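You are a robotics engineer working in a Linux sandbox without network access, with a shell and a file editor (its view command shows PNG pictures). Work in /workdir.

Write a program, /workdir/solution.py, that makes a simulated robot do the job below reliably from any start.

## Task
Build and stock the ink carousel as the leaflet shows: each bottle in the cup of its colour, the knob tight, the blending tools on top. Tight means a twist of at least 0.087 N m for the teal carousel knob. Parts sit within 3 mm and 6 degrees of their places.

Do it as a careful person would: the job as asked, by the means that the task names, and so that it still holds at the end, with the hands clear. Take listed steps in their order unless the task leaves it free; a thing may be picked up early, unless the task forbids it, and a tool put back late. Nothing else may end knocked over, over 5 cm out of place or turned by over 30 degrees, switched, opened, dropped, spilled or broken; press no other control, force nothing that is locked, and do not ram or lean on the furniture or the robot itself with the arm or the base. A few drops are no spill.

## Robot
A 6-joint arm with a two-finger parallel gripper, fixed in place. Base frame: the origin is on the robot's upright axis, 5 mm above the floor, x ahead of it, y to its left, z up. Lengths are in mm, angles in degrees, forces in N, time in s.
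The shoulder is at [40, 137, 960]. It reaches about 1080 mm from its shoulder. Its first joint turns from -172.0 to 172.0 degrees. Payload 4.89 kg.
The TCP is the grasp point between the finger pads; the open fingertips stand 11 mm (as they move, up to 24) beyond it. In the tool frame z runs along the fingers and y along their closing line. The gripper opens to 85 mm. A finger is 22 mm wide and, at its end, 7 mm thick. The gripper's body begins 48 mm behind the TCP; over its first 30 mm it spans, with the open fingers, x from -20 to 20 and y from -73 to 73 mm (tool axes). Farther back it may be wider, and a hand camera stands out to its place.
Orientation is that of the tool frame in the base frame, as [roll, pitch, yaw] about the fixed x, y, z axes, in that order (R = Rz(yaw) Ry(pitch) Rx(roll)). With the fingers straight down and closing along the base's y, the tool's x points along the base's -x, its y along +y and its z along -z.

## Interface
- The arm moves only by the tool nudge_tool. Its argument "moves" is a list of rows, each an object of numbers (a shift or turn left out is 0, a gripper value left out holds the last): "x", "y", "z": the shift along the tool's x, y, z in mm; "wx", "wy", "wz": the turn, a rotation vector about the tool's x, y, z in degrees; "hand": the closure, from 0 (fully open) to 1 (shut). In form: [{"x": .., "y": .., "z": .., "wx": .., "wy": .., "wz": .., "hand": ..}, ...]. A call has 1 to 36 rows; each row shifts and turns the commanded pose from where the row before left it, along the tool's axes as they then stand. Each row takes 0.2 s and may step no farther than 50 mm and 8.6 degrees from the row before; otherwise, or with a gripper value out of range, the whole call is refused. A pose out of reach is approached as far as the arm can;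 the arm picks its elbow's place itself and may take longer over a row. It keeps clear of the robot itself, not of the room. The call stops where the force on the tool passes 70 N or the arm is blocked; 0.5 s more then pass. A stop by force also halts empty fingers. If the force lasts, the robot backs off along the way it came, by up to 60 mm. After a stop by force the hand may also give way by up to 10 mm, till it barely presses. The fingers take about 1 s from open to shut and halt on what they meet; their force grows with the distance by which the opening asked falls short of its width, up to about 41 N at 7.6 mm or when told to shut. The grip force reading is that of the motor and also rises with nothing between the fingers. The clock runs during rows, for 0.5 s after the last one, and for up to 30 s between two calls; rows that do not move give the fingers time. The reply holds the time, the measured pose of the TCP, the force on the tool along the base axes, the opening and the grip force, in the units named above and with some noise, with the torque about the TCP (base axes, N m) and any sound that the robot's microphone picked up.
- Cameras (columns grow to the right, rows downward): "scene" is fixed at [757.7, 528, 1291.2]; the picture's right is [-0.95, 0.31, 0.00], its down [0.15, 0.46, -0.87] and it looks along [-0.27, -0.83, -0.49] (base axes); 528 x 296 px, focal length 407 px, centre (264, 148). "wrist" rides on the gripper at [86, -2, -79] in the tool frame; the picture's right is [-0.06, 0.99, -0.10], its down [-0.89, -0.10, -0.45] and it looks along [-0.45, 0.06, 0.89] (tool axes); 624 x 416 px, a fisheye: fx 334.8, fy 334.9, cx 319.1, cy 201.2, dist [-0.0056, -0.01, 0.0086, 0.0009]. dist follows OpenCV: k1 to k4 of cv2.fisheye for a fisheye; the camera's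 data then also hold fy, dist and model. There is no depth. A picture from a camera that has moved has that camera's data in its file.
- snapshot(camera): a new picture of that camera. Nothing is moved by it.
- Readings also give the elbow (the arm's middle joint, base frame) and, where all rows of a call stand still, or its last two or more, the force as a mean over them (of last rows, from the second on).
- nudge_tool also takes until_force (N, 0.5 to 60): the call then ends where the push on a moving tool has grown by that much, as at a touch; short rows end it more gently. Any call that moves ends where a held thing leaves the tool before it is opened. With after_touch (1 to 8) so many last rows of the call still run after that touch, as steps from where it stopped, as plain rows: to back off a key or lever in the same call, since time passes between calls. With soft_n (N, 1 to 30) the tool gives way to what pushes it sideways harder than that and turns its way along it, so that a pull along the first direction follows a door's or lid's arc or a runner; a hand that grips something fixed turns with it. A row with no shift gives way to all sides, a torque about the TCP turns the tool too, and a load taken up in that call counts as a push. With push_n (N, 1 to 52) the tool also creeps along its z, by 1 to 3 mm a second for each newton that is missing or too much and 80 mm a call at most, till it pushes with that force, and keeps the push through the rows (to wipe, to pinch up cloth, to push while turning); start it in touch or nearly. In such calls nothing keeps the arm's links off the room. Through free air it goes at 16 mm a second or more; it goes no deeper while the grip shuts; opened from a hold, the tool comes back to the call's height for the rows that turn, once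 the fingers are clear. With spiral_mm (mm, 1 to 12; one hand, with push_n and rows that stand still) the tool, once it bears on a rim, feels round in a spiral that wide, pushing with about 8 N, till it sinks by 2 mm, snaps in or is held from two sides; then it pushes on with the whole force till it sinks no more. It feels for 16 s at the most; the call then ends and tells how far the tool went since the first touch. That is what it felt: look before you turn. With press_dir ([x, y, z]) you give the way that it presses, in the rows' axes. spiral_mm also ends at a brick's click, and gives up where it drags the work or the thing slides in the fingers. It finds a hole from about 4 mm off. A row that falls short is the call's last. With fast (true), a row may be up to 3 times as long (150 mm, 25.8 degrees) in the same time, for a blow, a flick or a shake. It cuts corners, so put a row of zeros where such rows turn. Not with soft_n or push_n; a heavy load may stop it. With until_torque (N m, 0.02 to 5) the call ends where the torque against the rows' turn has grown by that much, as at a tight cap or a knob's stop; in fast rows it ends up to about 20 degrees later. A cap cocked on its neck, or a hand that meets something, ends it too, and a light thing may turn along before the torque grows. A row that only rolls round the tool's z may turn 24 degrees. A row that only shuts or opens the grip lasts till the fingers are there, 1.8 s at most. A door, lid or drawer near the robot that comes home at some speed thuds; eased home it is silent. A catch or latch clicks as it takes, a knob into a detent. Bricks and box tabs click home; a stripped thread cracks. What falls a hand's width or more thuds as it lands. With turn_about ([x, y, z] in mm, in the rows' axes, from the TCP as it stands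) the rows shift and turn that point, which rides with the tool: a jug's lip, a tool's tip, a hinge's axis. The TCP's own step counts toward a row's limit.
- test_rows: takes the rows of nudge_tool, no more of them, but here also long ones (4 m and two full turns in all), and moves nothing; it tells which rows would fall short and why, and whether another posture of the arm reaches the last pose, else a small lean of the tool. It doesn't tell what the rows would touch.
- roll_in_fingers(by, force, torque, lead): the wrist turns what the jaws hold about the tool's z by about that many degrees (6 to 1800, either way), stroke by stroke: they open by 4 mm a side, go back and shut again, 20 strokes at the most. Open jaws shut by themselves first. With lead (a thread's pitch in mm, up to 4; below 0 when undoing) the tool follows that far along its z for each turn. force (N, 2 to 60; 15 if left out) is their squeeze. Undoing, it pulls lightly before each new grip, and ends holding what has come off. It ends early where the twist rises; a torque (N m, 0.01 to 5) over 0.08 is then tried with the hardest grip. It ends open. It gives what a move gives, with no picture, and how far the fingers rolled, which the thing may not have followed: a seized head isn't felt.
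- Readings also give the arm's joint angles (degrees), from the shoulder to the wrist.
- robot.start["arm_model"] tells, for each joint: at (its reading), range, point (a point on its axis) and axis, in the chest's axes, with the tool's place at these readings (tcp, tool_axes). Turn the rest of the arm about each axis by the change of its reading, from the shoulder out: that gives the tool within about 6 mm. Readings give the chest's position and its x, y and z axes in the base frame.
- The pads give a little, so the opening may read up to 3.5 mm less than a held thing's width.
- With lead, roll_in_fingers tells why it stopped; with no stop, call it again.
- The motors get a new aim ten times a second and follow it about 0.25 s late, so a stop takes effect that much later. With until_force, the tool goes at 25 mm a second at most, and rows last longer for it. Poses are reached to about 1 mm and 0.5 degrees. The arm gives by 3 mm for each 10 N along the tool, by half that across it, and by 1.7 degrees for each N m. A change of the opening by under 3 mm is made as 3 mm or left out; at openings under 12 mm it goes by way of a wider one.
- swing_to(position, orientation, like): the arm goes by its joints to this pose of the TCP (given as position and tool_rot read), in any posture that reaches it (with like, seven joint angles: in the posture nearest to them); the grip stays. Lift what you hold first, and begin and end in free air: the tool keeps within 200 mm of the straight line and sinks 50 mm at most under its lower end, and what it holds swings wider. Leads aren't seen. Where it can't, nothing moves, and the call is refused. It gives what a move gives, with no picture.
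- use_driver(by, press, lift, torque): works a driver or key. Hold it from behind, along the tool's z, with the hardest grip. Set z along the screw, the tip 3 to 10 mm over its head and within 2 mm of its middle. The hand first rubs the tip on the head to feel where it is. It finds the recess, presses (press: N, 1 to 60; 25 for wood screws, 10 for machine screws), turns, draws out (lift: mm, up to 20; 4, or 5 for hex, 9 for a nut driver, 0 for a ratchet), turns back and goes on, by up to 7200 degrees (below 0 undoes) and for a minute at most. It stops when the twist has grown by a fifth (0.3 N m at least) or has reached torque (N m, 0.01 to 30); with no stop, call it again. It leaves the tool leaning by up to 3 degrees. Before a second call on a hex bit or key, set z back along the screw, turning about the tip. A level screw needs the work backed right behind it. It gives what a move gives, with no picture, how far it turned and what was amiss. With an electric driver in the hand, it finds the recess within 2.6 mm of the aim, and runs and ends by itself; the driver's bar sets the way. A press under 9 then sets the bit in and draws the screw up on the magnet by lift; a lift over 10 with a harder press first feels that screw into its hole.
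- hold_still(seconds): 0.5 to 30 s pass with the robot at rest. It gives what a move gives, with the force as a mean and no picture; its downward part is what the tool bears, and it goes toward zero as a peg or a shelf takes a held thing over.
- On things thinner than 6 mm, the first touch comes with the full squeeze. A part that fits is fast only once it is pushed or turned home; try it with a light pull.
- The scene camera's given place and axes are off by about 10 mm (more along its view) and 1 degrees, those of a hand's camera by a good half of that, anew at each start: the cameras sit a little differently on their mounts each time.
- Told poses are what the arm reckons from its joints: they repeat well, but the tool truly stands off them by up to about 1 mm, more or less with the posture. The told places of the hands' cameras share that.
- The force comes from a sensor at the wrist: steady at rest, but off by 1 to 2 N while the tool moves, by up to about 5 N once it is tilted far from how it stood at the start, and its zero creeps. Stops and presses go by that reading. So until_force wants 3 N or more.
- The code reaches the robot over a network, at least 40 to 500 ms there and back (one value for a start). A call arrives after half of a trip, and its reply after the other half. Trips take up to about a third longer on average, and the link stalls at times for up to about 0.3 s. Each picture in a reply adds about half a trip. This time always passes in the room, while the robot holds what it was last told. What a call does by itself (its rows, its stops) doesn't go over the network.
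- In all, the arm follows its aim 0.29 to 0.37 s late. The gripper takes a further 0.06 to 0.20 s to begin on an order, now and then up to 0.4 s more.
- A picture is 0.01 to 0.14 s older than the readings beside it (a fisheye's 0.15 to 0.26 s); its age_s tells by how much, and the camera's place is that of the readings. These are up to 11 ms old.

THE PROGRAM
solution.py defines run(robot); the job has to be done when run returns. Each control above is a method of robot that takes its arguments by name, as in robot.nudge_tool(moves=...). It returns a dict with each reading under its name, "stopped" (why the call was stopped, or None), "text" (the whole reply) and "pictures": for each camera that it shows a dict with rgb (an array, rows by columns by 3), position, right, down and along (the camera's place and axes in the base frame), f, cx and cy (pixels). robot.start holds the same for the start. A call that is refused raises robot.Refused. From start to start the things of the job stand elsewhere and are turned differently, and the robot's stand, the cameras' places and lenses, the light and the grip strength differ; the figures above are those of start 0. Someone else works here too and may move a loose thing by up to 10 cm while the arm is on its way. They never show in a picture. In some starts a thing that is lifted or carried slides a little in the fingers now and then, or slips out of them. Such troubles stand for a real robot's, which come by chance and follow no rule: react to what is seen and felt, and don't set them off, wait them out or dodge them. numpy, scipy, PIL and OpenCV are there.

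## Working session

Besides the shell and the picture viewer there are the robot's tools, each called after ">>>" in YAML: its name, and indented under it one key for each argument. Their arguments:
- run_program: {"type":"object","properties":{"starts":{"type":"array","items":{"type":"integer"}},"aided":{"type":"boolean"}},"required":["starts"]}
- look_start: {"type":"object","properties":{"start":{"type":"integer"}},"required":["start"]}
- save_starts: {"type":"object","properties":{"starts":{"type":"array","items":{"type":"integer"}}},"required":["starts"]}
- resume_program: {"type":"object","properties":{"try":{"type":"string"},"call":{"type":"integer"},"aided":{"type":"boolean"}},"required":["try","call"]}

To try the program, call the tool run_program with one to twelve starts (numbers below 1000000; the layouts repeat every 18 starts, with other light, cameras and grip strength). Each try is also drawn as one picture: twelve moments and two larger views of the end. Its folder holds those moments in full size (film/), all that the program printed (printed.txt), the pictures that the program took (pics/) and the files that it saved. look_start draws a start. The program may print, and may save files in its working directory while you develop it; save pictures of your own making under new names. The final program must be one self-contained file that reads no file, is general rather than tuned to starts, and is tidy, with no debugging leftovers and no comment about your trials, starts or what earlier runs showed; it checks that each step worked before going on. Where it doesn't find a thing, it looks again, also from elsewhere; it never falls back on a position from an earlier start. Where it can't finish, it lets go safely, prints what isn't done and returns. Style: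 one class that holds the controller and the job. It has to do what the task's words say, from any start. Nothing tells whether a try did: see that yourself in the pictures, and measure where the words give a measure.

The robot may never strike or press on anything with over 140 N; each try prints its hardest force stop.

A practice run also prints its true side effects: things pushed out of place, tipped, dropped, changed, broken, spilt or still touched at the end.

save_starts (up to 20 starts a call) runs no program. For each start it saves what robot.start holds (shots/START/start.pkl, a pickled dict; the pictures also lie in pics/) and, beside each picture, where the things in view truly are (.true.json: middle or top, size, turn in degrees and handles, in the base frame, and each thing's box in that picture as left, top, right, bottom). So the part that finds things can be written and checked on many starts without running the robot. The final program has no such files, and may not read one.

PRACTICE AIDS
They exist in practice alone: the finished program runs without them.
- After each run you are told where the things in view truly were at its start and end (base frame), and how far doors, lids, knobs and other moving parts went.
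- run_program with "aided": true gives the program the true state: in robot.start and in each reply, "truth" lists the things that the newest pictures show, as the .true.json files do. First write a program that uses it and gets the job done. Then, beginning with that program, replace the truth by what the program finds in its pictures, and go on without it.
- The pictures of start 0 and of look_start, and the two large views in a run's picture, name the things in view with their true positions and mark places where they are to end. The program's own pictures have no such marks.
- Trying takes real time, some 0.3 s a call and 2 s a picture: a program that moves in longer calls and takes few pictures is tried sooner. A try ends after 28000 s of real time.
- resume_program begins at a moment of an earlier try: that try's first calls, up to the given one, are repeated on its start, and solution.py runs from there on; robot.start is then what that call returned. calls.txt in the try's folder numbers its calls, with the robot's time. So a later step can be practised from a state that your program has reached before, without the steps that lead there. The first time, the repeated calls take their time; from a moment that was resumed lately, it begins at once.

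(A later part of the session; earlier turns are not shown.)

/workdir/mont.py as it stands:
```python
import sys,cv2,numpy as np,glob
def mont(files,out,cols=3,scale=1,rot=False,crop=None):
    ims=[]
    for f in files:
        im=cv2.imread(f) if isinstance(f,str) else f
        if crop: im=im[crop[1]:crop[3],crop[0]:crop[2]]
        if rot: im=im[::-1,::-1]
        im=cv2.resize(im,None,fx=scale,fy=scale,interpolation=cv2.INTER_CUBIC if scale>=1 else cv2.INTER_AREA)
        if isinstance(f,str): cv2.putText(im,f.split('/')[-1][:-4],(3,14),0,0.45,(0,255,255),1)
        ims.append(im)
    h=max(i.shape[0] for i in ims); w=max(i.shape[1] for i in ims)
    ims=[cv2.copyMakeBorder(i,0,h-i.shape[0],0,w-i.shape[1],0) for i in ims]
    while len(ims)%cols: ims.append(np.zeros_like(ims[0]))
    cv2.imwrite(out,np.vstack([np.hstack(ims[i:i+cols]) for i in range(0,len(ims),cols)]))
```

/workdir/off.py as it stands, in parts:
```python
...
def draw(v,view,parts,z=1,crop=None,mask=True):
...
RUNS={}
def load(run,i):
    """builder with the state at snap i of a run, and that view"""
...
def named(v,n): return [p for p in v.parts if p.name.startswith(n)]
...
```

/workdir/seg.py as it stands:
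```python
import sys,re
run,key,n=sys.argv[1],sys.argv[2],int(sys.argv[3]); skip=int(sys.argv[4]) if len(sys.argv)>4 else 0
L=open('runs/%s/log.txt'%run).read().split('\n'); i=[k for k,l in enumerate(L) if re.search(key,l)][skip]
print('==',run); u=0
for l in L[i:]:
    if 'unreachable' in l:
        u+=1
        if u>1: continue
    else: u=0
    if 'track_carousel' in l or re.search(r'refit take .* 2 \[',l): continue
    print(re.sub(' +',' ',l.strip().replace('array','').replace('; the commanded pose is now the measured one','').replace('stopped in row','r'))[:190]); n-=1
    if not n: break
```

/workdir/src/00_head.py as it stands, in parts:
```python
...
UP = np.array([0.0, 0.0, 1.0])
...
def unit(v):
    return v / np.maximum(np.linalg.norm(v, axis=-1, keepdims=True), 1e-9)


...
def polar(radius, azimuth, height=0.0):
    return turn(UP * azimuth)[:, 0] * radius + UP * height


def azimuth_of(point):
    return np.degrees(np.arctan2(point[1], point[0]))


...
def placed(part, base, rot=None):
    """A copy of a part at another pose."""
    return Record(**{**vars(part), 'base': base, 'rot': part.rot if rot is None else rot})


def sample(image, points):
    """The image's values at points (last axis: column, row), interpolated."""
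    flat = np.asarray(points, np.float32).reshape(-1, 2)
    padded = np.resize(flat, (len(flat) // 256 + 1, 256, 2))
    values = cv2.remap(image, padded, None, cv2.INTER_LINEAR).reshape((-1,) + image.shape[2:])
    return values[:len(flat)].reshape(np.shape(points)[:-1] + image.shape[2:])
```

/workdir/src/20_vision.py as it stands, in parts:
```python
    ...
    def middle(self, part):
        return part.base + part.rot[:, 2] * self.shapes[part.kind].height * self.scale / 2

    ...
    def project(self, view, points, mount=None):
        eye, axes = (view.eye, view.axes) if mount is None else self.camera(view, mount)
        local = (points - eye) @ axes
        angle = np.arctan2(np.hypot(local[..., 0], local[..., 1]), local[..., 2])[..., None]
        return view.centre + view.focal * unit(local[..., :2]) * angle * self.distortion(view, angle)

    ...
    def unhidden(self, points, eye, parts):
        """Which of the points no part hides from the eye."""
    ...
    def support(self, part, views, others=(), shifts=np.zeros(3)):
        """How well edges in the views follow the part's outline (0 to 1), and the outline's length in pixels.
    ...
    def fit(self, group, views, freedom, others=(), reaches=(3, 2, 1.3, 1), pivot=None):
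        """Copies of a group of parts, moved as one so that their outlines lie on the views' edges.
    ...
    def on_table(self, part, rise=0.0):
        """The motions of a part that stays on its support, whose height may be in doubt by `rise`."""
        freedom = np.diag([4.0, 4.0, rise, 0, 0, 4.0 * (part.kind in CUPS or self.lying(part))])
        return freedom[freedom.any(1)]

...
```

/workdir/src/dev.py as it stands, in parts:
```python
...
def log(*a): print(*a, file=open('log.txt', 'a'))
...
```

>>> run_program:
  starts: [0,1,3,4,5,6,13,17]
  aided: true

```text
start 0: the program ran to its end; ended at 417 s after 200 calls; force stops 0; side effects: none; picture: runs/021_start0/film.png
truly, at the start (base frame, mm): carousel foot middle [524.0, -292.0, 816.0], turned 66.0 degrees; large carousel tray middle [286.0, -641.0, 752.0], turned -137.0 degrees; black spacer tube middle [636.0, -100.0, 764.0], turned -161.0 degrees; small carousel tray middle [365.0, -500.0, 748.0], turned -110.0 degrees; brass glide ring middle [635.0, -207.0, 739.0], turned -93.0 degrees; brass glide ring middle [396.0, -308.0, 739.0], turned -24.0 degrees; sealed red ink bottle middle [701.0, -134.0, 769.0], turned 41.0 degrees; sealed orange ink bottle middle [666.0, -47.0, 769.0], turned 0.0 degrees; sealed yellow ink bottle middle [468.0, -185.0, 769.0], turned 106.0 degrees; sealed green ink bottle middle [429.0, -826.0, 769.0], turned -140.0 degrees; sealed teal ink bottle middle [852.0, -212.0, 769.0], turned 62.0 degrees; sealed blue ink bottle middle [662.0, -294.0, 769.0], turned 109.0 degrees; sealed purple ink bottle middle [553.0, -52.0, 769.0], turned -92.0 degrees; sealed pink ink bottle middle [484.0, -92.0, 769.0], turned 34.0 degrees; sealed brown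 ink bottle middle [432.0, -666.0, 769.0], turned 32.0 degrees; sealed grey ink bottle middle [615.0, 27.0, 769.0], turned 164.0 degrees
truly, at the end (base frame, mm): carousel foot middle [523.0, -292.0, 816.0], turned 66.0 degrees; large carousel tray middle [440.0, -464.0, 766.0], turned -123.0 degrees; black spacer tube middle [636.0, -100.0, 764.0], turned -161.0 degrees; small carousel tray middle [365.0, -500.0, 748.0], turned -110.0 degrees; brass glide ring middle [635.0, -207.0, 739.0], turned -93.0 degrees; brass glide ring middle [522.0, -291.0, 754.0], turned 11.0 degrees; sealed red ink bottle middle [701.0, -134.0, 769.0], turned 41.0 degrees; sealed orange ink bottle middle [666.0, -47.0, 769.0], turned 0.0 degrees; sealed yellow ink bottle middle [468.0, -185.0, 769.0], turned 106.0 degrees; sealed green ink bottle middle [429.0, -826.0, 769.0], turned -140.0 degrees; sealed teal ink bottle middle [852.0, -212.0, 769.0], turned 62.0 degrees; sealed blue ink bottle middle [662.0, -294.0, 769.0], turned 109.0 degrees; sealed purple ink bottle middle [553.0, -52.0, 769.0], turned -92.0 degrees; sealed pink ink bottle middle [484.0, -92.0, 769.0], turned 34.0 degrees; sealed brown ink bottle middle [432.0, -666.0, 769.0], turned 32.0 degrees; sealed grey ink bottle middle [615.0, 27.0, 769.0], turned 164.0 degrees
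Stopped: the large tray is not to be found
Not done, still to be put in place: spacer, tool, tool, tool, tool, yellow bottle, purple bottle, red bottle, orange bottle, teal bottle, brown bottle, blue bottle, green bottle, grey bottle, pink bottle, ring, knob

start 1: the program ran to its end; ended at 963 s after 474 calls; force stops 0; side effects: none; picture: runs/021_start1/film.png
truly, at the start (base frame, mm): carousel foot middle [511.0, -488.0, 832.0], turned -131.0 degrees; large carousel tray middle [145.0, -703.0, 766.0], turned -114.0 degrees; black spacer tube middle [224.0, -802.0, 778.0], turned 14.0 degrees; small carousel tray middle [281.0, -596.0, 762.0], turned -110.0 degrees; brass glide ring middle [536.0, -164.0, 752.0], turned -30.0 degrees; brass glide ring middle [456.0, -312.0, 752.0], turned -137.0 degrees; sealed red ink bottle middle [648.0, -66.0, 783.0], turned 2.0 degrees; sealed orange ink bottle middle [716.0, -444.0, 783.0], turned -66.0 degrees; sealed yellow ink bottle middle [546.0, -221.0, 783.0], turned 167.0 degrees; sealed green ink bottle middle [483.0, -256.0, 783.0], turned -179.0 degrees; sealed teal ink bottle middle [598.0, -280.0, 783.0], turned 25.0 degrees; sealed blue ink bottle middle [318.0, -765.0, 783.0], turned 147.0 degrees; sealed purple ink bottle middle [638.0, -562.0, 783.0], turned 39.0 degrees; sealed pink ink bottle middle [369.0, -381.0, 783.0], turned 44.0 degrees; sealed brown ink bottle middle [286.0, -805.0, 783.0], turned 146.0 degrees; sealed grey ink bottle middle [752.0, -66.0, 783.0], turned 66.0 degrees
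truly, at the end (base frame, mm): carousel foot middle [512.0, -488.0, 832.0], turned -131.0 degrees; large carousel tray middle [512.0, -489.0, 790.0], turned -84.0 degrees; black spacer tube middle [513.0, -488.0, 837.0], turned 42.0 degrees; small carousel tray middle [513.0, -488.0, 890.0], turned -96.0 degrees; sealed red ink bottle middle [648.0, -66.0, 783.0], turned 2.0 degrees; sealed orange ink bottle middle [716.0, -444.0, 783.0], turned -66.0 degrees; sealed yellow ink bottle middle [546.0, -221.0, 783.0], turned 167.0 degrees; sealed green ink bottle middle [483.0, -256.0, 783.0], turned -179.0 degrees; sealed teal ink bottle middle [598.0, -280.0, 783.0], turned 25.0 degrees; sealed blue ink bottle middle [318.0, -765.0, 783.0], turned 147.0 degrees; sealed purple ink bottle middle [638.0, -562.0, 783.0], turned 39.0 degrees; sealed pink ink bottle middle [526.0, -426.0, 812.0], turned 49.0 degrees; sealed brown ink bottle middle [286.0, -805.0, 783.0], turned 146.0 degrees; sealed grey ink bottle middle [752.0, -66.0, 783.0], turned 66.0 degrees; wooden blending tool middle [576.0, -378.0, 785.0], turned 62.0 degrees; wooden blending tool middle [688.0, -272.0, 785.0], turned 104.0 degrees
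The knob is tight at 0.23 N m.
Not done, still to be put in place: tool, tool, tool, tool, yellow bottle, orange bottle, red bottle, teal bottle, green bottle, blue bottle, brown bottle, purple bottle, grey bottle

start 3: the program ran to its end; ended at 359 s after 194 calls; force stops 0; side effects: none; picture: runs/021_start3/film.png
truly, at the start (base frame, mm): carousel foot middle [209.0, -607.0, 831.0], turned -151.0 degrees; large carousel tray middle [-16.0, -639.0, 765.0], turned -151.0 degrees; black spacer tube middle [392.0, -680.0, 777.0], turned 3.0 degrees; small carousel tray middle [-165.0, -736.0, 761.0], turned 137.0 degrees; brass glide ring middle [342.0, -345.0, 752.0], turned -60.0 degrees; brass glide ring middle [561.0, -494.0, 752.0], turned -61.0 degrees; sealed red ink bottle middle [365.0, -593.0, 782.0], turned -65.0 degrees; sealed orange ink bottle middle [37.0, -787.0, 782.0], turned -166.0 degrees; sealed yellow ink bottle middle [69.0, -952.0, 782.0], turned 167.0 degrees; sealed green ink bottle middle [274.0, -695.0, 782.0], turned 36.0 degrees; sealed teal ink bottle middle [250.0, -742.0, 782.0], turned -40.0 degrees; sealed blue ink bottle middle [484.0, -312.0, 782.0], turned -75.0 degrees; sealed purple ink bottle middle [104.0, -477.0, 782.0], turned -163.0 degrees; sealed pink ink bottle middle [146.0, -780.0, 782.0], turned 61.0 degrees; sealed brown ink bottle middle [373.0, -409.0, 782.0], turned 145.0 degrees; sealed grey ink bottle middle [193.0, -408.0, 782.0], turned -14.0 degrees
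truly, at the end (base frame, mm): carousel foot middle [209.0, -606.0, 831.0], turned -151.0 degrees; large carousel tray middle [89.0, -623.0, 774.0], turned -139.0 degrees; black spacer tube middle [392.0, -680.0, 777.0], turned 3.0 degrees; small carousel tray middle [-165.0, -736.0, 761.0], turned 137.0 degrees; brass glide ring middle [210.0, -607.0, 767.0], turned -50.0 degrees; brass glide ring middle [561.0, -494.0, 752.0], turned -61.0 degrees; sealed red ink bottle middle [365.0, -593.0, 782.0], turned -65.0 degrees; sealed orange ink bottle middle [37.0, -787.0, 782.0], turned -166.0 degrees; sealed yellow ink bottle middle [69.0, -952.0, 782.0], turned 167.0 degrees; sealed green ink bottle middle [274.0, -695.0, 782.0], turned 36.0 degrees; sealed teal ink bottle middle [250.0, -742.0, 782.0], turned -40.0 degrees; sealed blue ink bottle middle [484.0, -312.0, 782.0], turned -75.0 degrees; sealed purple ink bottle middle [104.0, -477.0, 782.0], turned -163.0 degrees; sealed pink ink bottle middle [146.0, -780.0, 782.0], turned 61.0 degrees; sealed brown ink bottle middle [373.0, -409.0, 782.0], turned 145.0 degrees; sealed grey ink bottle middle [193.0, -408.0, 782.0], turned -14.0 degrees
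Stopped: the large tray is not to be found
Not done, still to be put in place: small tray, spacer, tool, tool, tool, tool, yellow bottle, blue bottle, brown bottle, orange bottle, red bottle, teal bottle, green bottle, pink bottle, purple bottle, grey bottle, ring, knob

start 4: the program ran to its end; ended at 914 s after 431 calls; force stops 0; side effects: none; picture: runs/021_start4/film.png
truly, at the start (base frame, mm): carousel foot middle [563.0, -390.0, 833.0], turned -135.0 degrees; large carousel tray middle [388.0, -548.0, 766.0], turned -98.0 degrees; black spacer tube middle [515.0, -678.0, 779.0], turned 137.0 degrees; small carousel tray middle [198.0, -672.0, 762.0], turned -56.0 degrees; brass glide ring middle [688.0, -179.0, 752.0], turned -87.0 degrees; brass glide ring middle [470.0, -315.0, 752.0], turned -112.0 degrees; sealed red ink bottle middle [340.0, -677.0, 784.0], turned -81.0 degrees; sealed orange ink bottle middle [569.0, -172.0, 784.0], turned -114.0 degrees; sealed yellow ink bottle middle [606.0, -590.0, 784.0], turned 63.0 degrees; sealed green ink bottle middle [659.0, -230.0, 784.0], turned 86.0 degrees; sealed teal ink bottle middle [751.0, -103.0, 784.0], turned -46.0 degrees; sealed blue ink bottle middle [434.0, -679.0, 784.0], turned 88.0 degrees; sealed purple ink bottle middle [695.0, -381.0, 784.0], turned 104.0 degrees; sealed pink ink bottle middle [665.0, -311.0, 784.0], turned 52.0 degrees; sealed brown ink bottle middle [398.0, -864.0, 784.0], turned 110.0 degrees; sealed grey ink bottle middle [529.0, -626.0, 784.0], turned -153.0 degrees
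truly, at the end (base frame, mm): carousel foot middle [564.0, -391.0, 833.0], turned -136.0 degrees; large carousel tray middle [564.0, -391.0, 790.0], turned -82.0 degrees; black spacer tube middle [563.0, -391.0, 839.0], turned 163.0 degrees; small carousel tray middle [564.0, -391.0, 893.0], turned -20.0 degrees; sealed red ink bottle middle [340.0, -677.0, 784.0], turned -81.0 degrees; sealed orange ink bottle middle [569.0, -172.0, 784.0], turned -114.0 degrees; sealed yellow ink bottle middle [606.0, -590.0, 784.0], turned 63.0 degrees; sealed green ink bottle middle [659.0, -230.0, 784.0], turned 86.0 degrees; sealed teal ink bottle middle [751.0, -103.0, 784.0], turned -46.0 degrees; sealed blue ink bottle middle [434.0, -679.0, 784.0], turned 88.0 degrees; sealed purple ink bottle middle [695.0, -381.0, 784.0], turned 104.0 degrees; sealed pink ink bottle middle [574.0, -327.0, 813.0], turned 42.0 degrees; sealed brown ink bottle middle [398.0, -864.0, 784.0], turned 110.0 degrees; sealed grey ink bottle middle [529.0, -626.0, 784.0], turned -153.0 degrees; wooden blending tool middle [527.0, -271.0, 785.0], turned 28.0 degrees; wooden blending tool middle [712.0, -27.0, 785.0], turned 87.0 degrees
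The knob is tight at 0.27 N m.
Not done, still to be put in place: tool, tool, tool, tool, orange bottle, red bottle, teal bottle, green bottle, blue bottle, yellow bottle, brown bottle, purple bottle, grey bottle

start 5: the program ran to its end; ended at 733 s after 402 calls; force stops 0; side effects: none; picture: runs/021_start5/film.png
truly, at the start (base frame, mm): carousel foot middle [503.0, -434.0, 825.0], turned -150.0 degrees; large carousel tray middle [127.0, -687.0, 759.0], turned -152.0 degrees; black spacer tube middle [383.0, -327.0, 772.0], turned -52.0 degrees; small carousel tray middle [280.0, -633.0, 755.0], turned -141.0 degrees; brass glide ring middle [795.0, -244.0, 746.0], turned -94.0 degrees; brass glide ring middle [353.0, -387.0, 746.0], turned -73.0 degrees; sealed red ink bottle middle [169.0, -849.0, 777.0], turned 50.0 degrees; sealed orange ink bottle middle [485.0, -289.0, 777.0], turned 18.0 degrees; sealed yellow ink bottle middle [724.0, -425.0, 777.0], turned 149.0 degrees; sealed green ink bottle middle [456.0, -651.0, 777.0], turned 62.0 degrees; sealed teal ink bottle middle [638.0, -553.0, 777.0], turned -148.0 degrees; sealed blue ink bottle middle [598.0, -406.0, 777.0], turned -36.0 degrees; sealed purple ink bottle middle [590.0, -319.0, 777.0], turned 158.0 degrees; sealed pink ink bottle middle [685.0, -289.0, 777.0], turned -68.0 degrees; sealed brown ink bottle middle [728.0, -308.0, 777.0], turned -112.0 degrees; sealed grey ink bottle middle [450.0, -706.0, 777.0], turned 32.0 degrees
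truly, at the end (base frame, mm): carousel foot middle [504.0, -435.0, 825.0], turned -150.0 degrees; large carousel tray middle [504.0, -435.0, 783.0], turned -105.0 degrees; black spacer tube middle [504.0, -435.0, 831.0], turned -33.0 degrees; small carousel tray middle [400.0, -527.0, 775.0], turned -120.0 degrees; brass glide ring middle [504.0, -435.0, 866.0], turned -137.0 degrees; sealed red ink bottle middle [169.0, -849.0, 777.0], turned 50.0 degrees; sealed orange ink bottle middle [485.0, -289.0, 777.0], turned 18.0 degrees; sealed yellow ink bottle middle [724.0, -425.0, 777.0], turned 149.0 degrees; sealed teal ink bottle middle [638.0, -553.0, 777.0], turned -148.0 degrees; sealed blue ink bottle middle [644.0, -185.0, 777.0], turned -17.0 degrees; sealed purple ink bottle middle [590.0, -319.0, 777.0], turned 158.0 degrees; sealed pink ink bottle middle [528.0, -432.0, 783.0], turned 167.0 degrees; sealed brown ink bottle middle [728.0, -308.0, 777.0], turned -112.0 degrees; wooden blending tool middle [416.0, -364.0, 778.0], turned 150.0 degrees; wooden blending tool middle [579.0, -589.0, 778.0], turned -55.0 degrees; wooden blending tool middle [227.0, -906.0, 778.0], turned 153.0 degrees
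Stopped: the small tray is not to be found
Not done, still to be put in place: tool, tool, tool, tool, orange bottle, brown bottle, teal bottle, yellow bottle, blue bottle, purple bottle, green bottle, red bottle, grey bottle, knob

start 6: the program ran to its end; ended at 623 s after 345 calls; force stops 0; side effects: none; picture: runs/021_start6/film.png
truly, at the start (base frame, mm): carousel foot middle [555.0, -466.0, 818.0], turned -117.0 degrees; large carousel tray middle [352.0, -565.0, 751.0], turned -94.0 degrees; black spacer tube middle [386.0, -391.0, 764.0], turned -97.0 degrees; small carousel tray middle [286.0, -755.0, 747.0], turned -24.0 degrees; brass glide ring middle [650.0, -523.0, 738.0], turned -135.0 degrees; brass glide ring middle [574.0, -200.0, 738.0], turned 34.0 degrees; sealed red ink bottle middle [642.0, -158.0, 769.0], turned 3.0 degrees; sealed orange ink bottle middle [600.0, -360.0, 769.0], turned 140.0 degrees; sealed yellow ink bottle middle [495.0, -698.0, 769.0], turned 47.0 degrees; sealed green ink bottle middle [844.0, -317.0, 769.0], turned 52.0 degrees; sealed teal ink bottle middle [665.0, -344.0, 769.0], turned 95.0 degrees; sealed blue ink bottle middle [903.0, -370.0, 769.0], turned -8.0 degrees; sealed purple ink bottle middle [454.0, -348.0, 769.0], turned 49.0 degrees; sealed pink ink bottle middle [456.0, -711.0, 769.0], turned 133.0 degrees; sealed brown ink bottle middle [408.0, -882.0, 769.0], turned 55.0 degrees; sealed grey ink bottle middle [609.0, -566.0, 769.0], turned -91.0 degrees
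truly, at the end (base frame, mm): 
Stopped: the large tray is not to be found
Not done, still to be put in place: small tray, spacer, tool, tool, tool, tool, red bottle, blue bottle, purple bottle, orange bottle, green bottle, teal bottle, yellow bottle, grey bottle, pink bottle, brown bottle, ring, knob

start 13: the program ran to its end; ended at 855 s after 492 calls; force stops 0; side effects: none; picture: runs/021_start13/film.png
truly, at the start (base frame, mm): carousel foot middle [433.0, -639.0, 829.0], turned -138.0 degrees; large carousel tray middle [255.0, -697.0, 763.0], turned -166.0 degrees; black spacer tube middle [186.0, -974.0, 775.0], turned 114.0 degrees; small carousel tray middle [53.0, -828.0, 759.0], turned 147.0 degrees; brass glide ring middle [599.0, -477.0, 749.0], turned -26.0 degrees; brass glide ring middle [645.0, -653.0, 749.0], turned -71.0 degrees; sealed red ink bottle middle [714.0, -604.0, 780.0], turned -5.0 degrees; sealed orange ink bottle middle [298.0, -905.0, 780.0], turned 92.0 degrees; sealed yellow ink bottle middle [329.0, -509.0, 780.0], turned -108.0 degrees; sealed green ink bottle middle [493.0, -541.0, 780.0], turned 47.0 degrees; sealed teal ink bottle middle [86.0, -956.0, 780.0], turned -122.0 degrees; sealed blue ink bottle middle [274.0, -860.0, 780.0], turned -133.0 degrees; sealed purple ink bottle middle [487.0, -460.0, 780.0], turned 138.0 degrees; sealed pink ink bottle middle [787.0, -660.0, 780.0], turned 125.0 degrees; sealed brown ink bottle middle [395.0, -481.0, 780.0], turned -69.0 degrees; sealed grey ink bottle middle [642.0, -575.0, 780.0], turned 106.0 degrees
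truly, at the end (base frame, mm): carousel foot middle [433.0, -637.0, 829.0], turned -140.0 degrees; large carousel tray middle [433.0, -638.0, 787.0], turned -155.0 degrees; black spacer tube middle [433.0, -637.0, 835.0], turned 131.0 degrees; small carousel tray middle [434.0, -637.0, 888.0], turned 176.0 degrees; sealed red ink bottle middle [714.0, -604.0, 780.0], turned -5.0 degrees; sealed yellow ink bottle middle [329.0, -509.0, 780.0], turned -108.0 degrees; sealed green ink bottle middle [493.0, -541.0, 780.0], turned 47.0 degrees; sealed teal ink bottle middle [86.0, -956.0, 780.0], turned -122.0 degrees; sealed blue ink bottle middle [274.0, -860.0, 780.0], turned -133.0 degrees; sealed purple ink bottle middle [487.0, -460.0, 780.0], turned 138.0 degrees; sealed pink ink bottle middle [497.0, -630.0, 810.0], turned 94.0 degrees; sealed brown ink bottle middle [395.0, -481.0, 780.0], turned -69.0 degrees; sealed grey ink bottle middle [642.0, -575.0, 780.0], turned 106.0 degrees; wooden blending tool middle [385.0, -797.0, 782.0], turned 124.0 degrees; wooden blending tool middle [554.0, -544.0, 782.0], turned 48.0 degrees; wooden blending tool middle [651.0, -330.0, 782.0], turned 6.0 degrees
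Stopped: the knob is not to be found
Not done, still to be put in place: tool, tool, tool, tool, purple bottle, blue bottle, brown bottle, red bottle, yellow bottle, orange bottle, teal bottle, green bottle, grey bottle

start 17: the program ran to its end; ended at 266 s after 143 calls; force stops 0; side effects: cr lower was dropped, not set down; picture: runs/021_start17/film.png
truly, at the start (base frame, mm): carousel foot middle [387.0, -557.0, 836.0], turned -33.0 degrees; large carousel tray middle [170.0, -689.0, 766.0], turned -115.0 degrees; black spacer tube middle [278.0, -891.0, 779.0], turned 26.0 degrees; small carousel tray middle [-9.0, -789.0, 762.0], turned 130.0 degrees; brass glide ring middle [618.0, -487.0, 752.0], turned 154.0 degrees; brass glide ring middle [600.0, -225.0, 752.0], turned 92.0 degrees; sealed red ink bottle middle [97.0, -873.0, 784.0], turned -29.0 degrees; sealed orange ink bottle middle [368.0, -789.0, 784.0], turned 74.0 degrees; sealed yellow ink bottle middle [751.0, -546.0, 784.0], turned -99.0 degrees; sealed green ink bottle middle [589.0, -442.0, 784.0], turned 21.0 degrees; sealed teal ink bottle middle [528.0, -645.0, 784.0], turned -84.0 degrees; sealed blue ink bottle middle [368.0, -413.0, 784.0], turned 40.0 degrees; sealed purple ink bottle middle [61.0, -966.0, 784.0], turned 139.0 degrees; sealed pink ink bottle middle [448.0, -672.0, 784.0], turned -87.0 degrees; sealed brown ink bottle middle [476.0, -437.0, 784.0], turned -74.0 degrees; sealed grey ink bottle middle [580.0, -606.0, 784.0], turned 52.0 degrees
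truly, at the end (base frame, mm): carousel foot middle [387.0, -557.0, 836.0], turned -33.0 degrees; large carousel tray middle [332.0, -588.0, 832.0], turned -79.0 degrees; black spacer tube middle [278.0, -891.0, 779.0], turned 26.0 degrees; small carousel tray middle [-9.0, -789.0, 762.0], turned 130.0 degrees; brass glide ring middle [387.0, -557.0, 768.0], turned 1.0 degrees; brass glide ring middle [600.0, -225.0, 752.0], turned 92.0 degrees; sealed red ink bottle middle [97.0, -873.0, 784.0], turned -29.0 degrees; sealed orange ink bottle middle [368.0, -789.0, 784.0], turned 74.0 degrees; sealed yellow ink bottle middle [751.0, -546.0, 784.0], turned -99.0 degrees; sealed green ink bottle middle [589.0, -442.0, 784.0], turned 21.0 degrees; sealed teal ink bottle middle [528.0, -645.0, 784.0], turned -84.0 degrees; sealed blue ink bottle middle [368.0, -413.0, 784.0], turned 40.0 degrees; sealed purple ink bottle middle [61.0, -966.0, 784.0], turned 139.0 degrees; sealed pink ink bottle middle [448.0, -672.0, 784.0], turned -87.0 degrees; sealed brown ink bottle middle [476.0, -437.0, 784.0], turned -74.0 degrees; sealed grey ink bottle middle [580.0, -606.0, 784.0], turned 52.0 degrees
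Stopped: the carousel is not to be found
Not done, still to be put in place: small tray, spacer, tool, tool, tool, tool, yellow bottle, brown bottle, blue bottle, green bottle, teal bottle, pink bottle, red bottle, orange bottle, purple bottle, grey bottle, ring, knob
```

```bash
cd /workdir && grep -h "NOTE\|left the tool" runs/021_start{1,4,13}/log.txt | cut -c1-330; for k in 0 3 5 6 17; do grep "NOTE drop" runs/021_start$k/log.txt; done; cat > t16.py <<'E'
from off import *
ims=[]
for k,n in ((0,'large'),(3,'large'),(5,'small'),(6,'large'),(17,'large'),(13,'small')):
    run='021_start%d'%k; load(run,0); L=RUNS[run][0]
    T=[t for c in L for t in c['truth'] if n in t['name']][-1]; print(k,T['centre'],T['tilt'])
    c=np.array(T['centre']); i=min(range(max(len(L)-28,20),len(L)),key=lambda i:np.linalg.norm((np.array(L[i]['position'])-c+polar(60,azimuth_of(c)))[:2])+1000*(L[i]['by']!='look_from')-i*.1)
    v,view,_=load(run,i); q=v.project(view,c).astype(int); im=cv2.copyMakeBorder(view.rgb[:,:,::-1],150,150,150,150,0)[q[1]:q[1]+300,q[0]:q[0]+300]; ims.append(cv2.resize(im,(400,400)))
mont(ims,'v/a.png',3)
E
python t16.py
```

```text
NOTE drop large tray [ 146.5 -702.9  817.8] k 2 from post 424
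    hold True w 25.2 sup 0.59 3357 err [0.7 0.2 0. ] tilt 1 pic 67 NOTE slid [0.9 0.3 0.1]
NOTE drop small tray [ 385.4 -548.6  936.4] k 11 from post 140
NOTE jam
NOTE roll ['fingers rolled: -490.0', 'strokes: 3', 'stopped: it has come off its thread and is still held'] [ 512.7 -488.2  943.8] 26.4
    hold True w 26.4 sup 0.56 140  pic 88 NOTE slid [ 0.6 -0.2  0.1]
NOTE tighten True 0.23 above 0.4
NOTE drop large tray [ 476.4 -468.1  940.1] k 11 from post 118
    hold True w 25.6 sup 0.50 5469 err [0.3 1.1 1.1] tilt 0 pic 28 NOTE slid [0.5 0.3 0.7]
NOTE drop small tray [ 198.9 -671.2  863.6] k 4 from post 460
NOTE jam
NOTE roll ['fingers rolled: -490.0', 'strokes: 3', 'stopped: it has come off its thread and is still held'] [ 564.2 -390.5  949.8] 26.8
    hold True w 26.8 sup 0.52 132  pic 71 NOTE slid [ 0.5 -0.4 -2. ]
    hold True w 26.8 sup 0.71 134  pic 76 NOTE slid [ 0.3 -0.3  0.3]
NOTE tighten True 0.27 above 1.3
    hold True w 33.1 sup 0.52 300 err [-0.5 -0.6 -0.4] tilt 0 pic 16 NOTE slid [0.1 0.2 0.7]
NOTE drop large tray [ 255.5 -697.1  814.7] k 2 from post 187
    hold True w 16.1 sup 0.60 345 err [ 0.  -0.9 -0.7] tilt 1 pic 34 NOTE slid [ 1.4 -1.1  0.8]
NOTE drop small tray [  78.4 -815.4  934.7] k 8 from post 396
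    hold True w 25.2 sup 0.58 3347 err [-0.3 -0.5 -0.4] tilt 0 pic 63 NOTE slid [ 0.7 -0.4  0.4]
    hold True w 27.1 sup 0.44 126  pic 70 NOTE slid [ 0.3 -0.1  0.2]
NOTE jam
NOTE roll ['fingers rolled: -490.0', 'strokes: 3', 'stopped: it has come off its thread and is still held'] [ 433.  -638.8  941.2] 27.1
    hold True w 27.1 sup 0.52 136  pic 71 NOTE slid [ 0.6 -0.2  1.1]
    hold True w 27.1 sup 0.35 132  pic 78 NOTE slid [  0.3  -0.2 -16.8]
NOTE GAVE UP the knob is not to be found pic 124
NOTE drop large tray [ 404.6 -466.8  918.2] k 14 from post 211
NOTE drop large tray [ 125.2 -619.4  934.3] k 12 from post 85
NOTE drop large tray [ 127.4 -687.1  881.3] k 5 from post 453
NOTE drop small tray [ 481.  -455.6  929.6] k 16 from post 30
NOTE drop large tray [ 386.7 -559.2  946.9] k 16 from post 2
0 [440.0, -464.0, 766.0] 10
3 [89.0, -623.0, 774.0] 6
5 [400.0, -527.0, 775.0] 19
6 [747.0, -262.0, 815.0] 100
17 [332.0, -588.0, 832.0] 62
13 [434.0, -637.0, 888.0] 0
```

View /workdir/v/a.png

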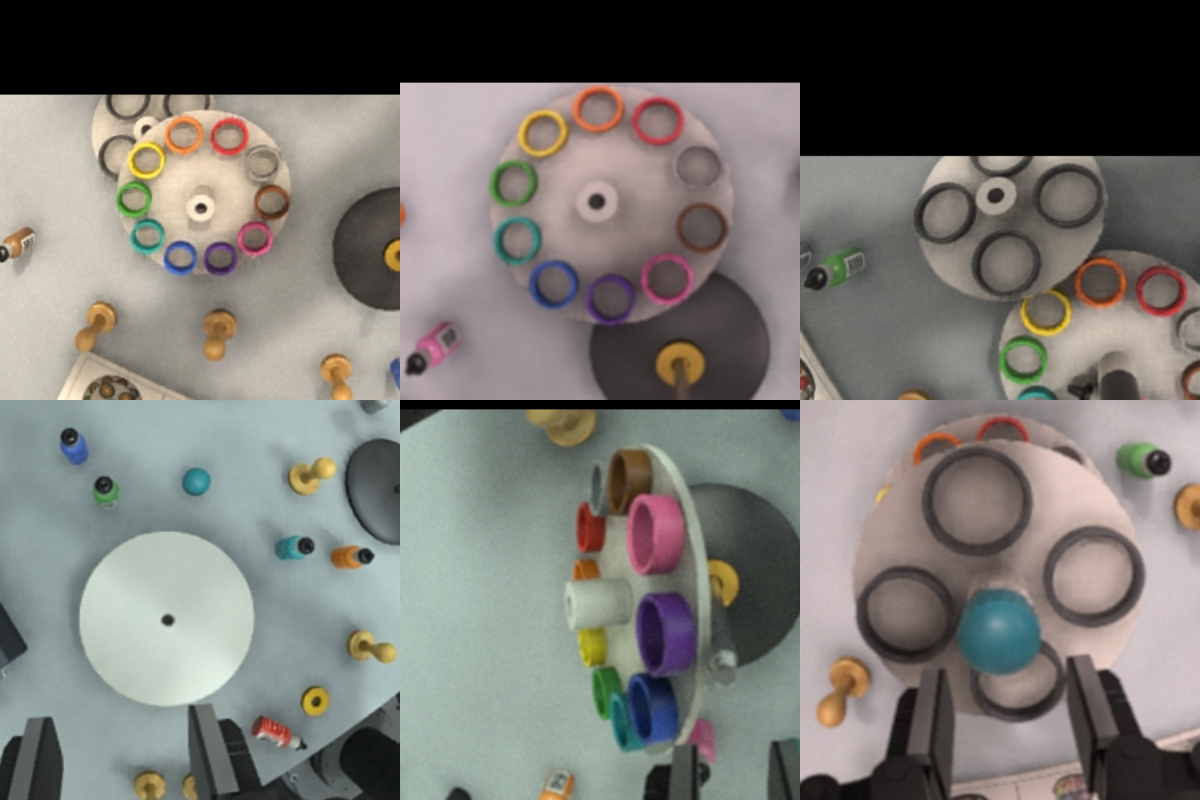

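```bash
cd /workdir && python seg.py 021_start13 'NOTE jam' 42; cat > t17.py <<'E'
from off import *
ims=[]
for i in (76,77,78,79,80,81):
    v,view,c=load('021_start13',i); print(c['by'],c['w']); ims.append(draw(v,view,named(v,'knob'),2,100,mask=False))
mont(ims,'v/a.png',3)
E
python t17.py
```

```text
== 021_start13
NOTE jam
NOTE roll ['fingers rolled: -490.0', 'strokes: 3', 'stopped: it has come off its thread and is still held'] [ 433. -638.8 941.2] 27.1
SCREW_DOWN False pic 70
hold True w 27.1 sup 0.52 136 pic 71 NOTE slid [ 0.6 -0.2 1.1]
hold True w 27.1 sup 0.51 132 pic 72
. 588.3 [ 254.2 -699.4 770.5] F [-0.3, 0.5, 0.8] T 0.01 w 27.1 j6 -3.8 ['r 5: FORCE']
lower True [-0.5 0. 1.9]
PLAN knob [ 254.6 -699.9 744.2] r745 -> [ 433.6 -639.1 900.2] [([-81., 0.]), ([-72., 0.])] 0.1s pic 75 t 599.3
refit take knob 1 [ 0.4 -0.7 0. ] sup 0.77 203
hold True w 27.1 sup 0.74 132 pic 76
hold True w 27.1 sup 0.60 131 pic 77
hold True w 27.1 sup 0.35 132 pic 78 NOTE slid [ 0.3 -0.2 -16.8]
lower False [-0.2 -0.5 -7.7]
. 635.0 [ 433.2 -638.9 935.6] F [-0.5, 2.0, 0.1] T 0.0 w 27.1 j6 1.5 ['r 3: FORCE']
. 636.2 [ 433.1 -638.9 935.2] F [-0.1, 0.7, 0.6] T 0.0 w 27.1 j6 1.5 ['r 3: FORCE']
LOST [('knob', '')] pic 79
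NOTE GAVE UP the knob is not to be found pic 124
FAILED tion.py", line 1640, in install
try: super().install(part)
~~~~~~~~~~~~~~~^^^^^^
File "solution.py", line 1475, in install
done = self.transfer(part, seat)
File "solution.py", line 1379, in transfer
overview = self.inspect(part)
File "solution.py", line 922, in inspect
self.find_lost()
~~~~~~~~~~~~~~^^
File "solution.py", line 1653, in find_lost
old=[(p,p.base) for p in s.parts]; t=time.process_time(); super().find_lost()
~~~~~~~~~~~~~~~~~^^
File "solution.py", line 917, in find_lost
raise RuntimeError('the %s is not to be found' % part.name)
RuntimeError: the knob is not to be found

cpu 134

take 27.1
bring 27.1
bring 27.1
look_from 36.0
look_from 36.0
look_from 36.0
```

View /workdir/v/a.png

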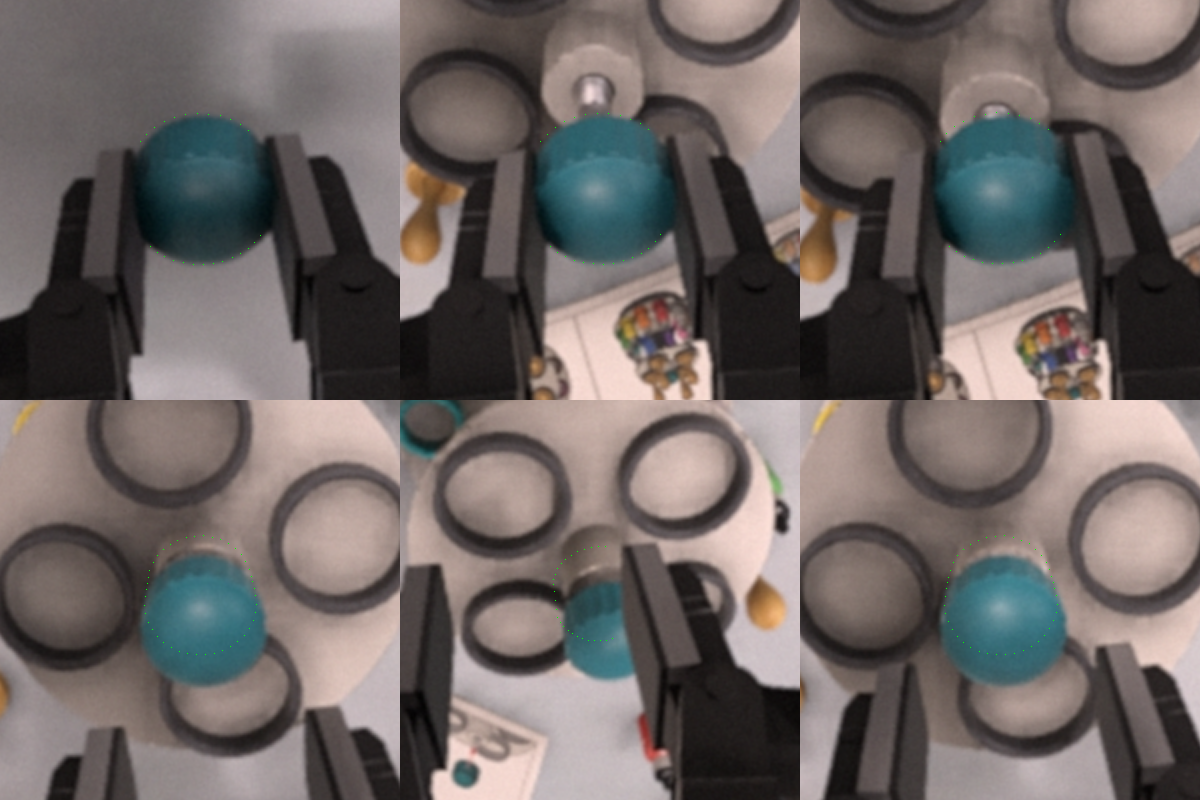

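```bash
cd /workdir && grep -h -A8 "^PLAN knob" runs/019*/log.txt runs/02*/log.txt | grep "lower" | awk '{printf "%s | ", $0}' | tr -s ' '; echo; cat > t18.py <<'E'
from off import *
def mismatch(self,part,view,before,before_view,shifts):
    shape=self.shapes[part.kind]
    faces,normals=shape.face@part.rot.T*self.scale+part.base, shape.normal@part.rot.T
    old=shape.face@before.rot.T*self.scale+before.base
    w=shape.area*np.maximum((normals*unit(view.eye-faces)).sum(1),0)*self.unhidden(faces,view.eye,[part])*self.unhidden(old,before_view.eye,[before])
    px,opx=self.project(view,faces+shifts[:,None]),self.project(before_view,old)
    w=w*sample(view.free,px)*sample(before_view.free,opx)
    ch=(np.log(sample(view.smooth,px)+20)-np.log(sample(before_view.smooth,opx)+20))@np.array([[1/3,1,.5],[1/3,-1,.5],[1/3,0,-1]])
    ch=ch-(ch*w[...,None]).sum(1,keepdims=True)/w.sum(1)[:,None,None]
    e=np.minimum(np.linalg.norm(ch*[.6,1,1],axis=-1),.5)**2
    return np.sqrt((e*w).sum(1)/w.sum(1))
R=[]; Z=np.arange(-4,18,.5)
for d in sorted(glob.glob('runs/01[89]_start*')+glob.glob('runs/02*_start*')):
    if not os.path.exists(d+'/log.pkl'): continue
    run=d[5:]; load(run,0); L=RUNS[run][0]; ref=None
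    for i in range(13,len(L)):
        if not L[i]['held']: ref=None; continue
        v,view,c=load(run,i); p=v.held
        if ref is None:
            ref=load(run,i-1)[1]; before=placed(p,p.base-UP*25); before=v.fit([before],[ref],v.on_table(p),(),(2,1))[0]; ih=v.in_hand; w0=c['w']
        if c['w']<w0-3 or c['w']<v.shapes[p.kind].radius*0+10: continue
        p.base,p.rot=v.position+v.rot@ih[0],v.rot@ih[1]
        T=[t for t in c['truth'] if p.kind.split()[0] in t['name'] and p.name.split()[0] in t['name']]
        e=min([v.middle(p)-t['centre'] for t in T],key=np.linalg.norm) if T else np.full(3,np.nan)
        sh=np.outer(Z,-UP); R.append((run,i,p.name,e,v.support(p,[view],(),sh)[0],mismatch(v,p,view,before,ref,sh)))
    RUNS.clear()
pickle.dump(R,open('v/slide.pkl','wb')); print(len(R))
E
time python t18.py; cat > t19.py <<'E'
import pickle,numpy as np
np.set_printoptions(suppress=True,precision=2,linewidth=200)
R=pickle.load(open('v/slide.pkl','rb')); Z=np.arange(-4,18,.5)
for run,i,n,e,s,m in R:
    if np.linalg.norm(e)>30: e=e*np.nan
    c=s-2*m
    if abs(e[2])>2.6 or abs(Z[s.argmax()])>2.5 and s.max()>s[8]+.1 or abs(Z[c.argmax()])>2.5 and c.max()>c[8]+.1: print(run,i,n,'true %.1f'%e[2],'| edge',Z[s.argmax()],'%.2f>%.2f'%(s.max(),s[8]),'m %.3f vs %.3f'%(m[s.argmax()],m[8]),'| col',Z[m.argmin()],'| both',Z[c.argmax()],'%.2f'%(c.max()-c[8]))
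E
python t19.py
```

```text
 lower True [-0.5 -0.4 9.2] | lower True [-0.8 -0.2 9. ] | lower True [-0.4 -0.3 9.2] | lower True [-0.7 -0.2 10.5] | lower True [-0.8 -0.3 8.3] | lower True [-0.3 -0.2 9.7] | lower True [-0. -0.3 8. ] | lower True [ 0.1 -0.4 8.8] | lower True [ 0.2 -0.1 9.9] | lower True [-0.4 0.6 11.5] | lower True [-0.9 -0.7 9.7] | lower True [ 0.1 -0.7 -0.8] | lower True [ 0.2 0. -4.7] | lower True [-0.5 0. 8.4] | lower True [-0.1 0.2 8.4] | lower True [ 0.3 -0.4 9.2] | lower False [-0.2 -0.5 -7.7] | lower True [ 0.1 -0.5 10.9] | lower True [0. 0. 8.4] | 
1441
018_start0 24 large tray true 25.5 | edge 12.0 0.19>0.02 m 0.398 vs 0.432 | col 17.5 | both 17.5 0.27
018_start21 53 teal bottle true 4.3 | edge 3.0 0.68>0.36 m 0.191 vs 0.240 | col 4.5 | both 3.0 0.42
019_start10 39 blue bottle true 9.9 | edge 8.5 0.57>0.30 m 0.142 vs 0.266 | col 9.5 | both 8.5 0.51
019_start10 40 blue bottle true 9.0 | edge 9.0 0.62>0.29 m 0.188 vs 0.289 | col 8.0 | both 9.0 0.53
019_start10 41 blue bottle true 9.6 | edge 8.5 0.65>0.22 m 0.166 vs 0.280 | col 9.0 | both 8.5 0.66
019_start14 123 tool true nan | edge 4.5 0.41>0.24 m 0.117 vs 0.081 | col 0.5 | both 4.0 0.09
019_start14 124 tool true nan | edge 4.5 0.53>0.28 m 0.119 vs 0.100 | col 1.0 | both 3.5 0.23
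019_start14 125 tool true nan | edge 6.0 0.45>0.22 m 0.162 vs 0.130 | col 1.0 | both 6.0 0.17
019_start8 28 pink bottle true 3.0 | edge 2.0 0.49>0.14 m 0.200 vs 0.236 | col 4.0 | both 2.0 0.42
019_start8 29 pink bottle true 2.8 | edge 1.5 0.73>0.41 m 0.199 vs 0.221 | col 3.5 | both 1.5 0.37
020_start10 66 purple bottle true 2.9 | edge 4.0 0.53>0.37 m 0.217 vs 0.241 | col 5.0 | both 6.5 0.21
020_start10 231 brown bottle true 0.7 | edge -3.0 0.36>0.20 m 0.221 vs 0.227 | col -4.0 | both -3.0 0.17
020_start10 232 brown bottle true 0.7 | edge -3.0 0.33>0.13 m 0.228 vs 0.246 | col -4.0 | both -3.5 0.24
020_start10 233 brown bottle true 0.8 | edge -3.5 0.50>0.23 m 0.212 vs 0.242 | col -4.0 | both -3.5 0.33
020_start10 288 small tray true 6.5 | edge 6.0 0.48>0.28 m 0.172 vs 0.229 | col 6.0 | both 6.0 0.32
020_start10 289 small tray true 6.3 | edge 6.0 0.45>0.26 m 0.173 vs 0.234 | col 6.5 | both 6.0 0.31
020_start10 336 tool true nan | edge 4.0 0.68>0.50 m 0.320 vs 0.319 | col -4.0 | both 4.0 0.18
020_start12 196 spacer true 1.1 | edge 3.0 0.70>0.52 m 0.107 vs 0.112 | col 4.5 | both 3.0 0.19
020_start12 210 ring true -0.2 | edge 4.0 0.66>0.55 m 0.172 vs 0.175 | col 2.0 | both 4.0 0.12
020_start12 236 tool true nan | edge 3.5 0.39>0.28 m 0.128 vs 0.120 | col 1.0 | both 3.0 0.10
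020_start12 303 tool true nan | edge 7.5 0.53>0.18 m 0.326 vs 0.325 | col -4.0 | both 7.5 0.35
020_start12 304 tool true nan | edge 4.0 0.56>0.31 m 0.328 vs 0.321 | col -4.0 | both 4.0 0.23
020_start15 198 red bottle true 3.2 | edge 2.0 0.67>0.27 m 0.179 vs 0.277 | col 2.0 | both 2.0 0.60
020_start16 16 ring true -0.5 | edge -3.5 0.57>0.20 m 0.414 vs 0.397 | col 17.5 | both -3.5 0.34
020_start16 17 ring true -0.1 | edge -3.5 0.45>0.18 m 0.419 vs 0.394 | col 17.5 | both -3.5 0.23
020_start2 231 grey bottle true -1.2 | edge 11.0 0.38>0.26 m 0.294 vs 0.305 | col 17.5 | both 11.5 0.14
020_start2 232 grey bottle true -1.3 | edge 4.5 0.38>0.29 m 0.311 vs 0.326 | col 17.5 | both 5.0 0.12
020_start2 233 grey bottle true -0.9 | edge 10.5 0.39>0.26 m 0.291 vs 0.304 | col 17.5 | both 11.5 0.16
020_start2 234 grey bottle true -1.2 | edge 10.0 0.35>0.26 m 0.292 vs 0.297 | col 15.0 | both 12.0 0.10
020_start2 265 brown bottle true -1.9 | edge -3.0 0.69>0.46 m 0.257 vs 0.266 | col -2.0 | both -2.5 0.24
020_start2 314 knob true nan | edge 9.0 0.54>0.14 m 0.351 vs 0.344 | col -1.5 | both 8.5 0.39
020_start2 315 knob true nan | edge 10.5 0.46>0.05 m 0.350 vs 0.341 | col 0.5 | both 10.0 0.40
020_start7 88 blue bottle true -0.9 | edge 4.5 0.74>0.61 m 0.325 vs 0.328 | col 2.5 | both 4.0 0.13
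020_start7 126 orange bottle true 0.1 | edge 7.5 0.71>0.59 m 0.359 vs 0.366 | col 15.5 | both 8.5 0.14
020_start9 126 teal bottle true -0.3 | edge 11.0 0.58>0.48 m 0.328 vs 0.344 | col 17.5 | both 11.0 0.12
020_start9 127 teal bottle true -0.5 | edge 9.0 0.53>0.46 m 0.320 vs 0.338 | col 9.5 | both 9.0 0.10
021_start1 90 knob true nan | edge 16.5 0.53>0.35 m 0.335 vs 0.175 | col -1.0 | both -1.0 0.07
021_start13 78 knob true nan | edge 16.5 0.47>0.35 m 0.379 vs 0.165 | col -0.5 | both -1.0 0.09
021_start4 72 knob true nan | edge 3.0 0.58>0.21 m 0.172 vs 0.232 | col 3.5 | both 3.0 0.49
021_start6 18 ring true 0.6 | edge -3.5 0.32>-0.07 m 0.420 vs 0.444 | col 17.5 | both -3.5 0.44
021_start6 19 ring true 1.1 | edge -4.0 0.25>-0.10 m 0.410 vs 0.432 | col 17.5 | both -4.0 0.39
021_start6 40 ring true 25.4 | edge 1.0 0.43>0.43 m 0.298 vs 0.251 | col 0.0 | both 0.0 0.00
021_start6 41 ring true 24.8 | edge -1.5 0.44>0.34 m 0.301 vs 0.276 | col -0.5 | both -1.0 0.10
021_start6 42 ring true 24.6 | edge -1.5 0.49>0.41 m 0.286 vs 0.305 | col -1.0 | both -1.5 0.13
021_start6 46 ring true nan | edge 17.5 0.15>0.00 m 0.470 vs 0.452 | col 8.5 | both 17.5 0.11
real	1m6.527s
user	1m2.569s
sys	0m2.404s
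```

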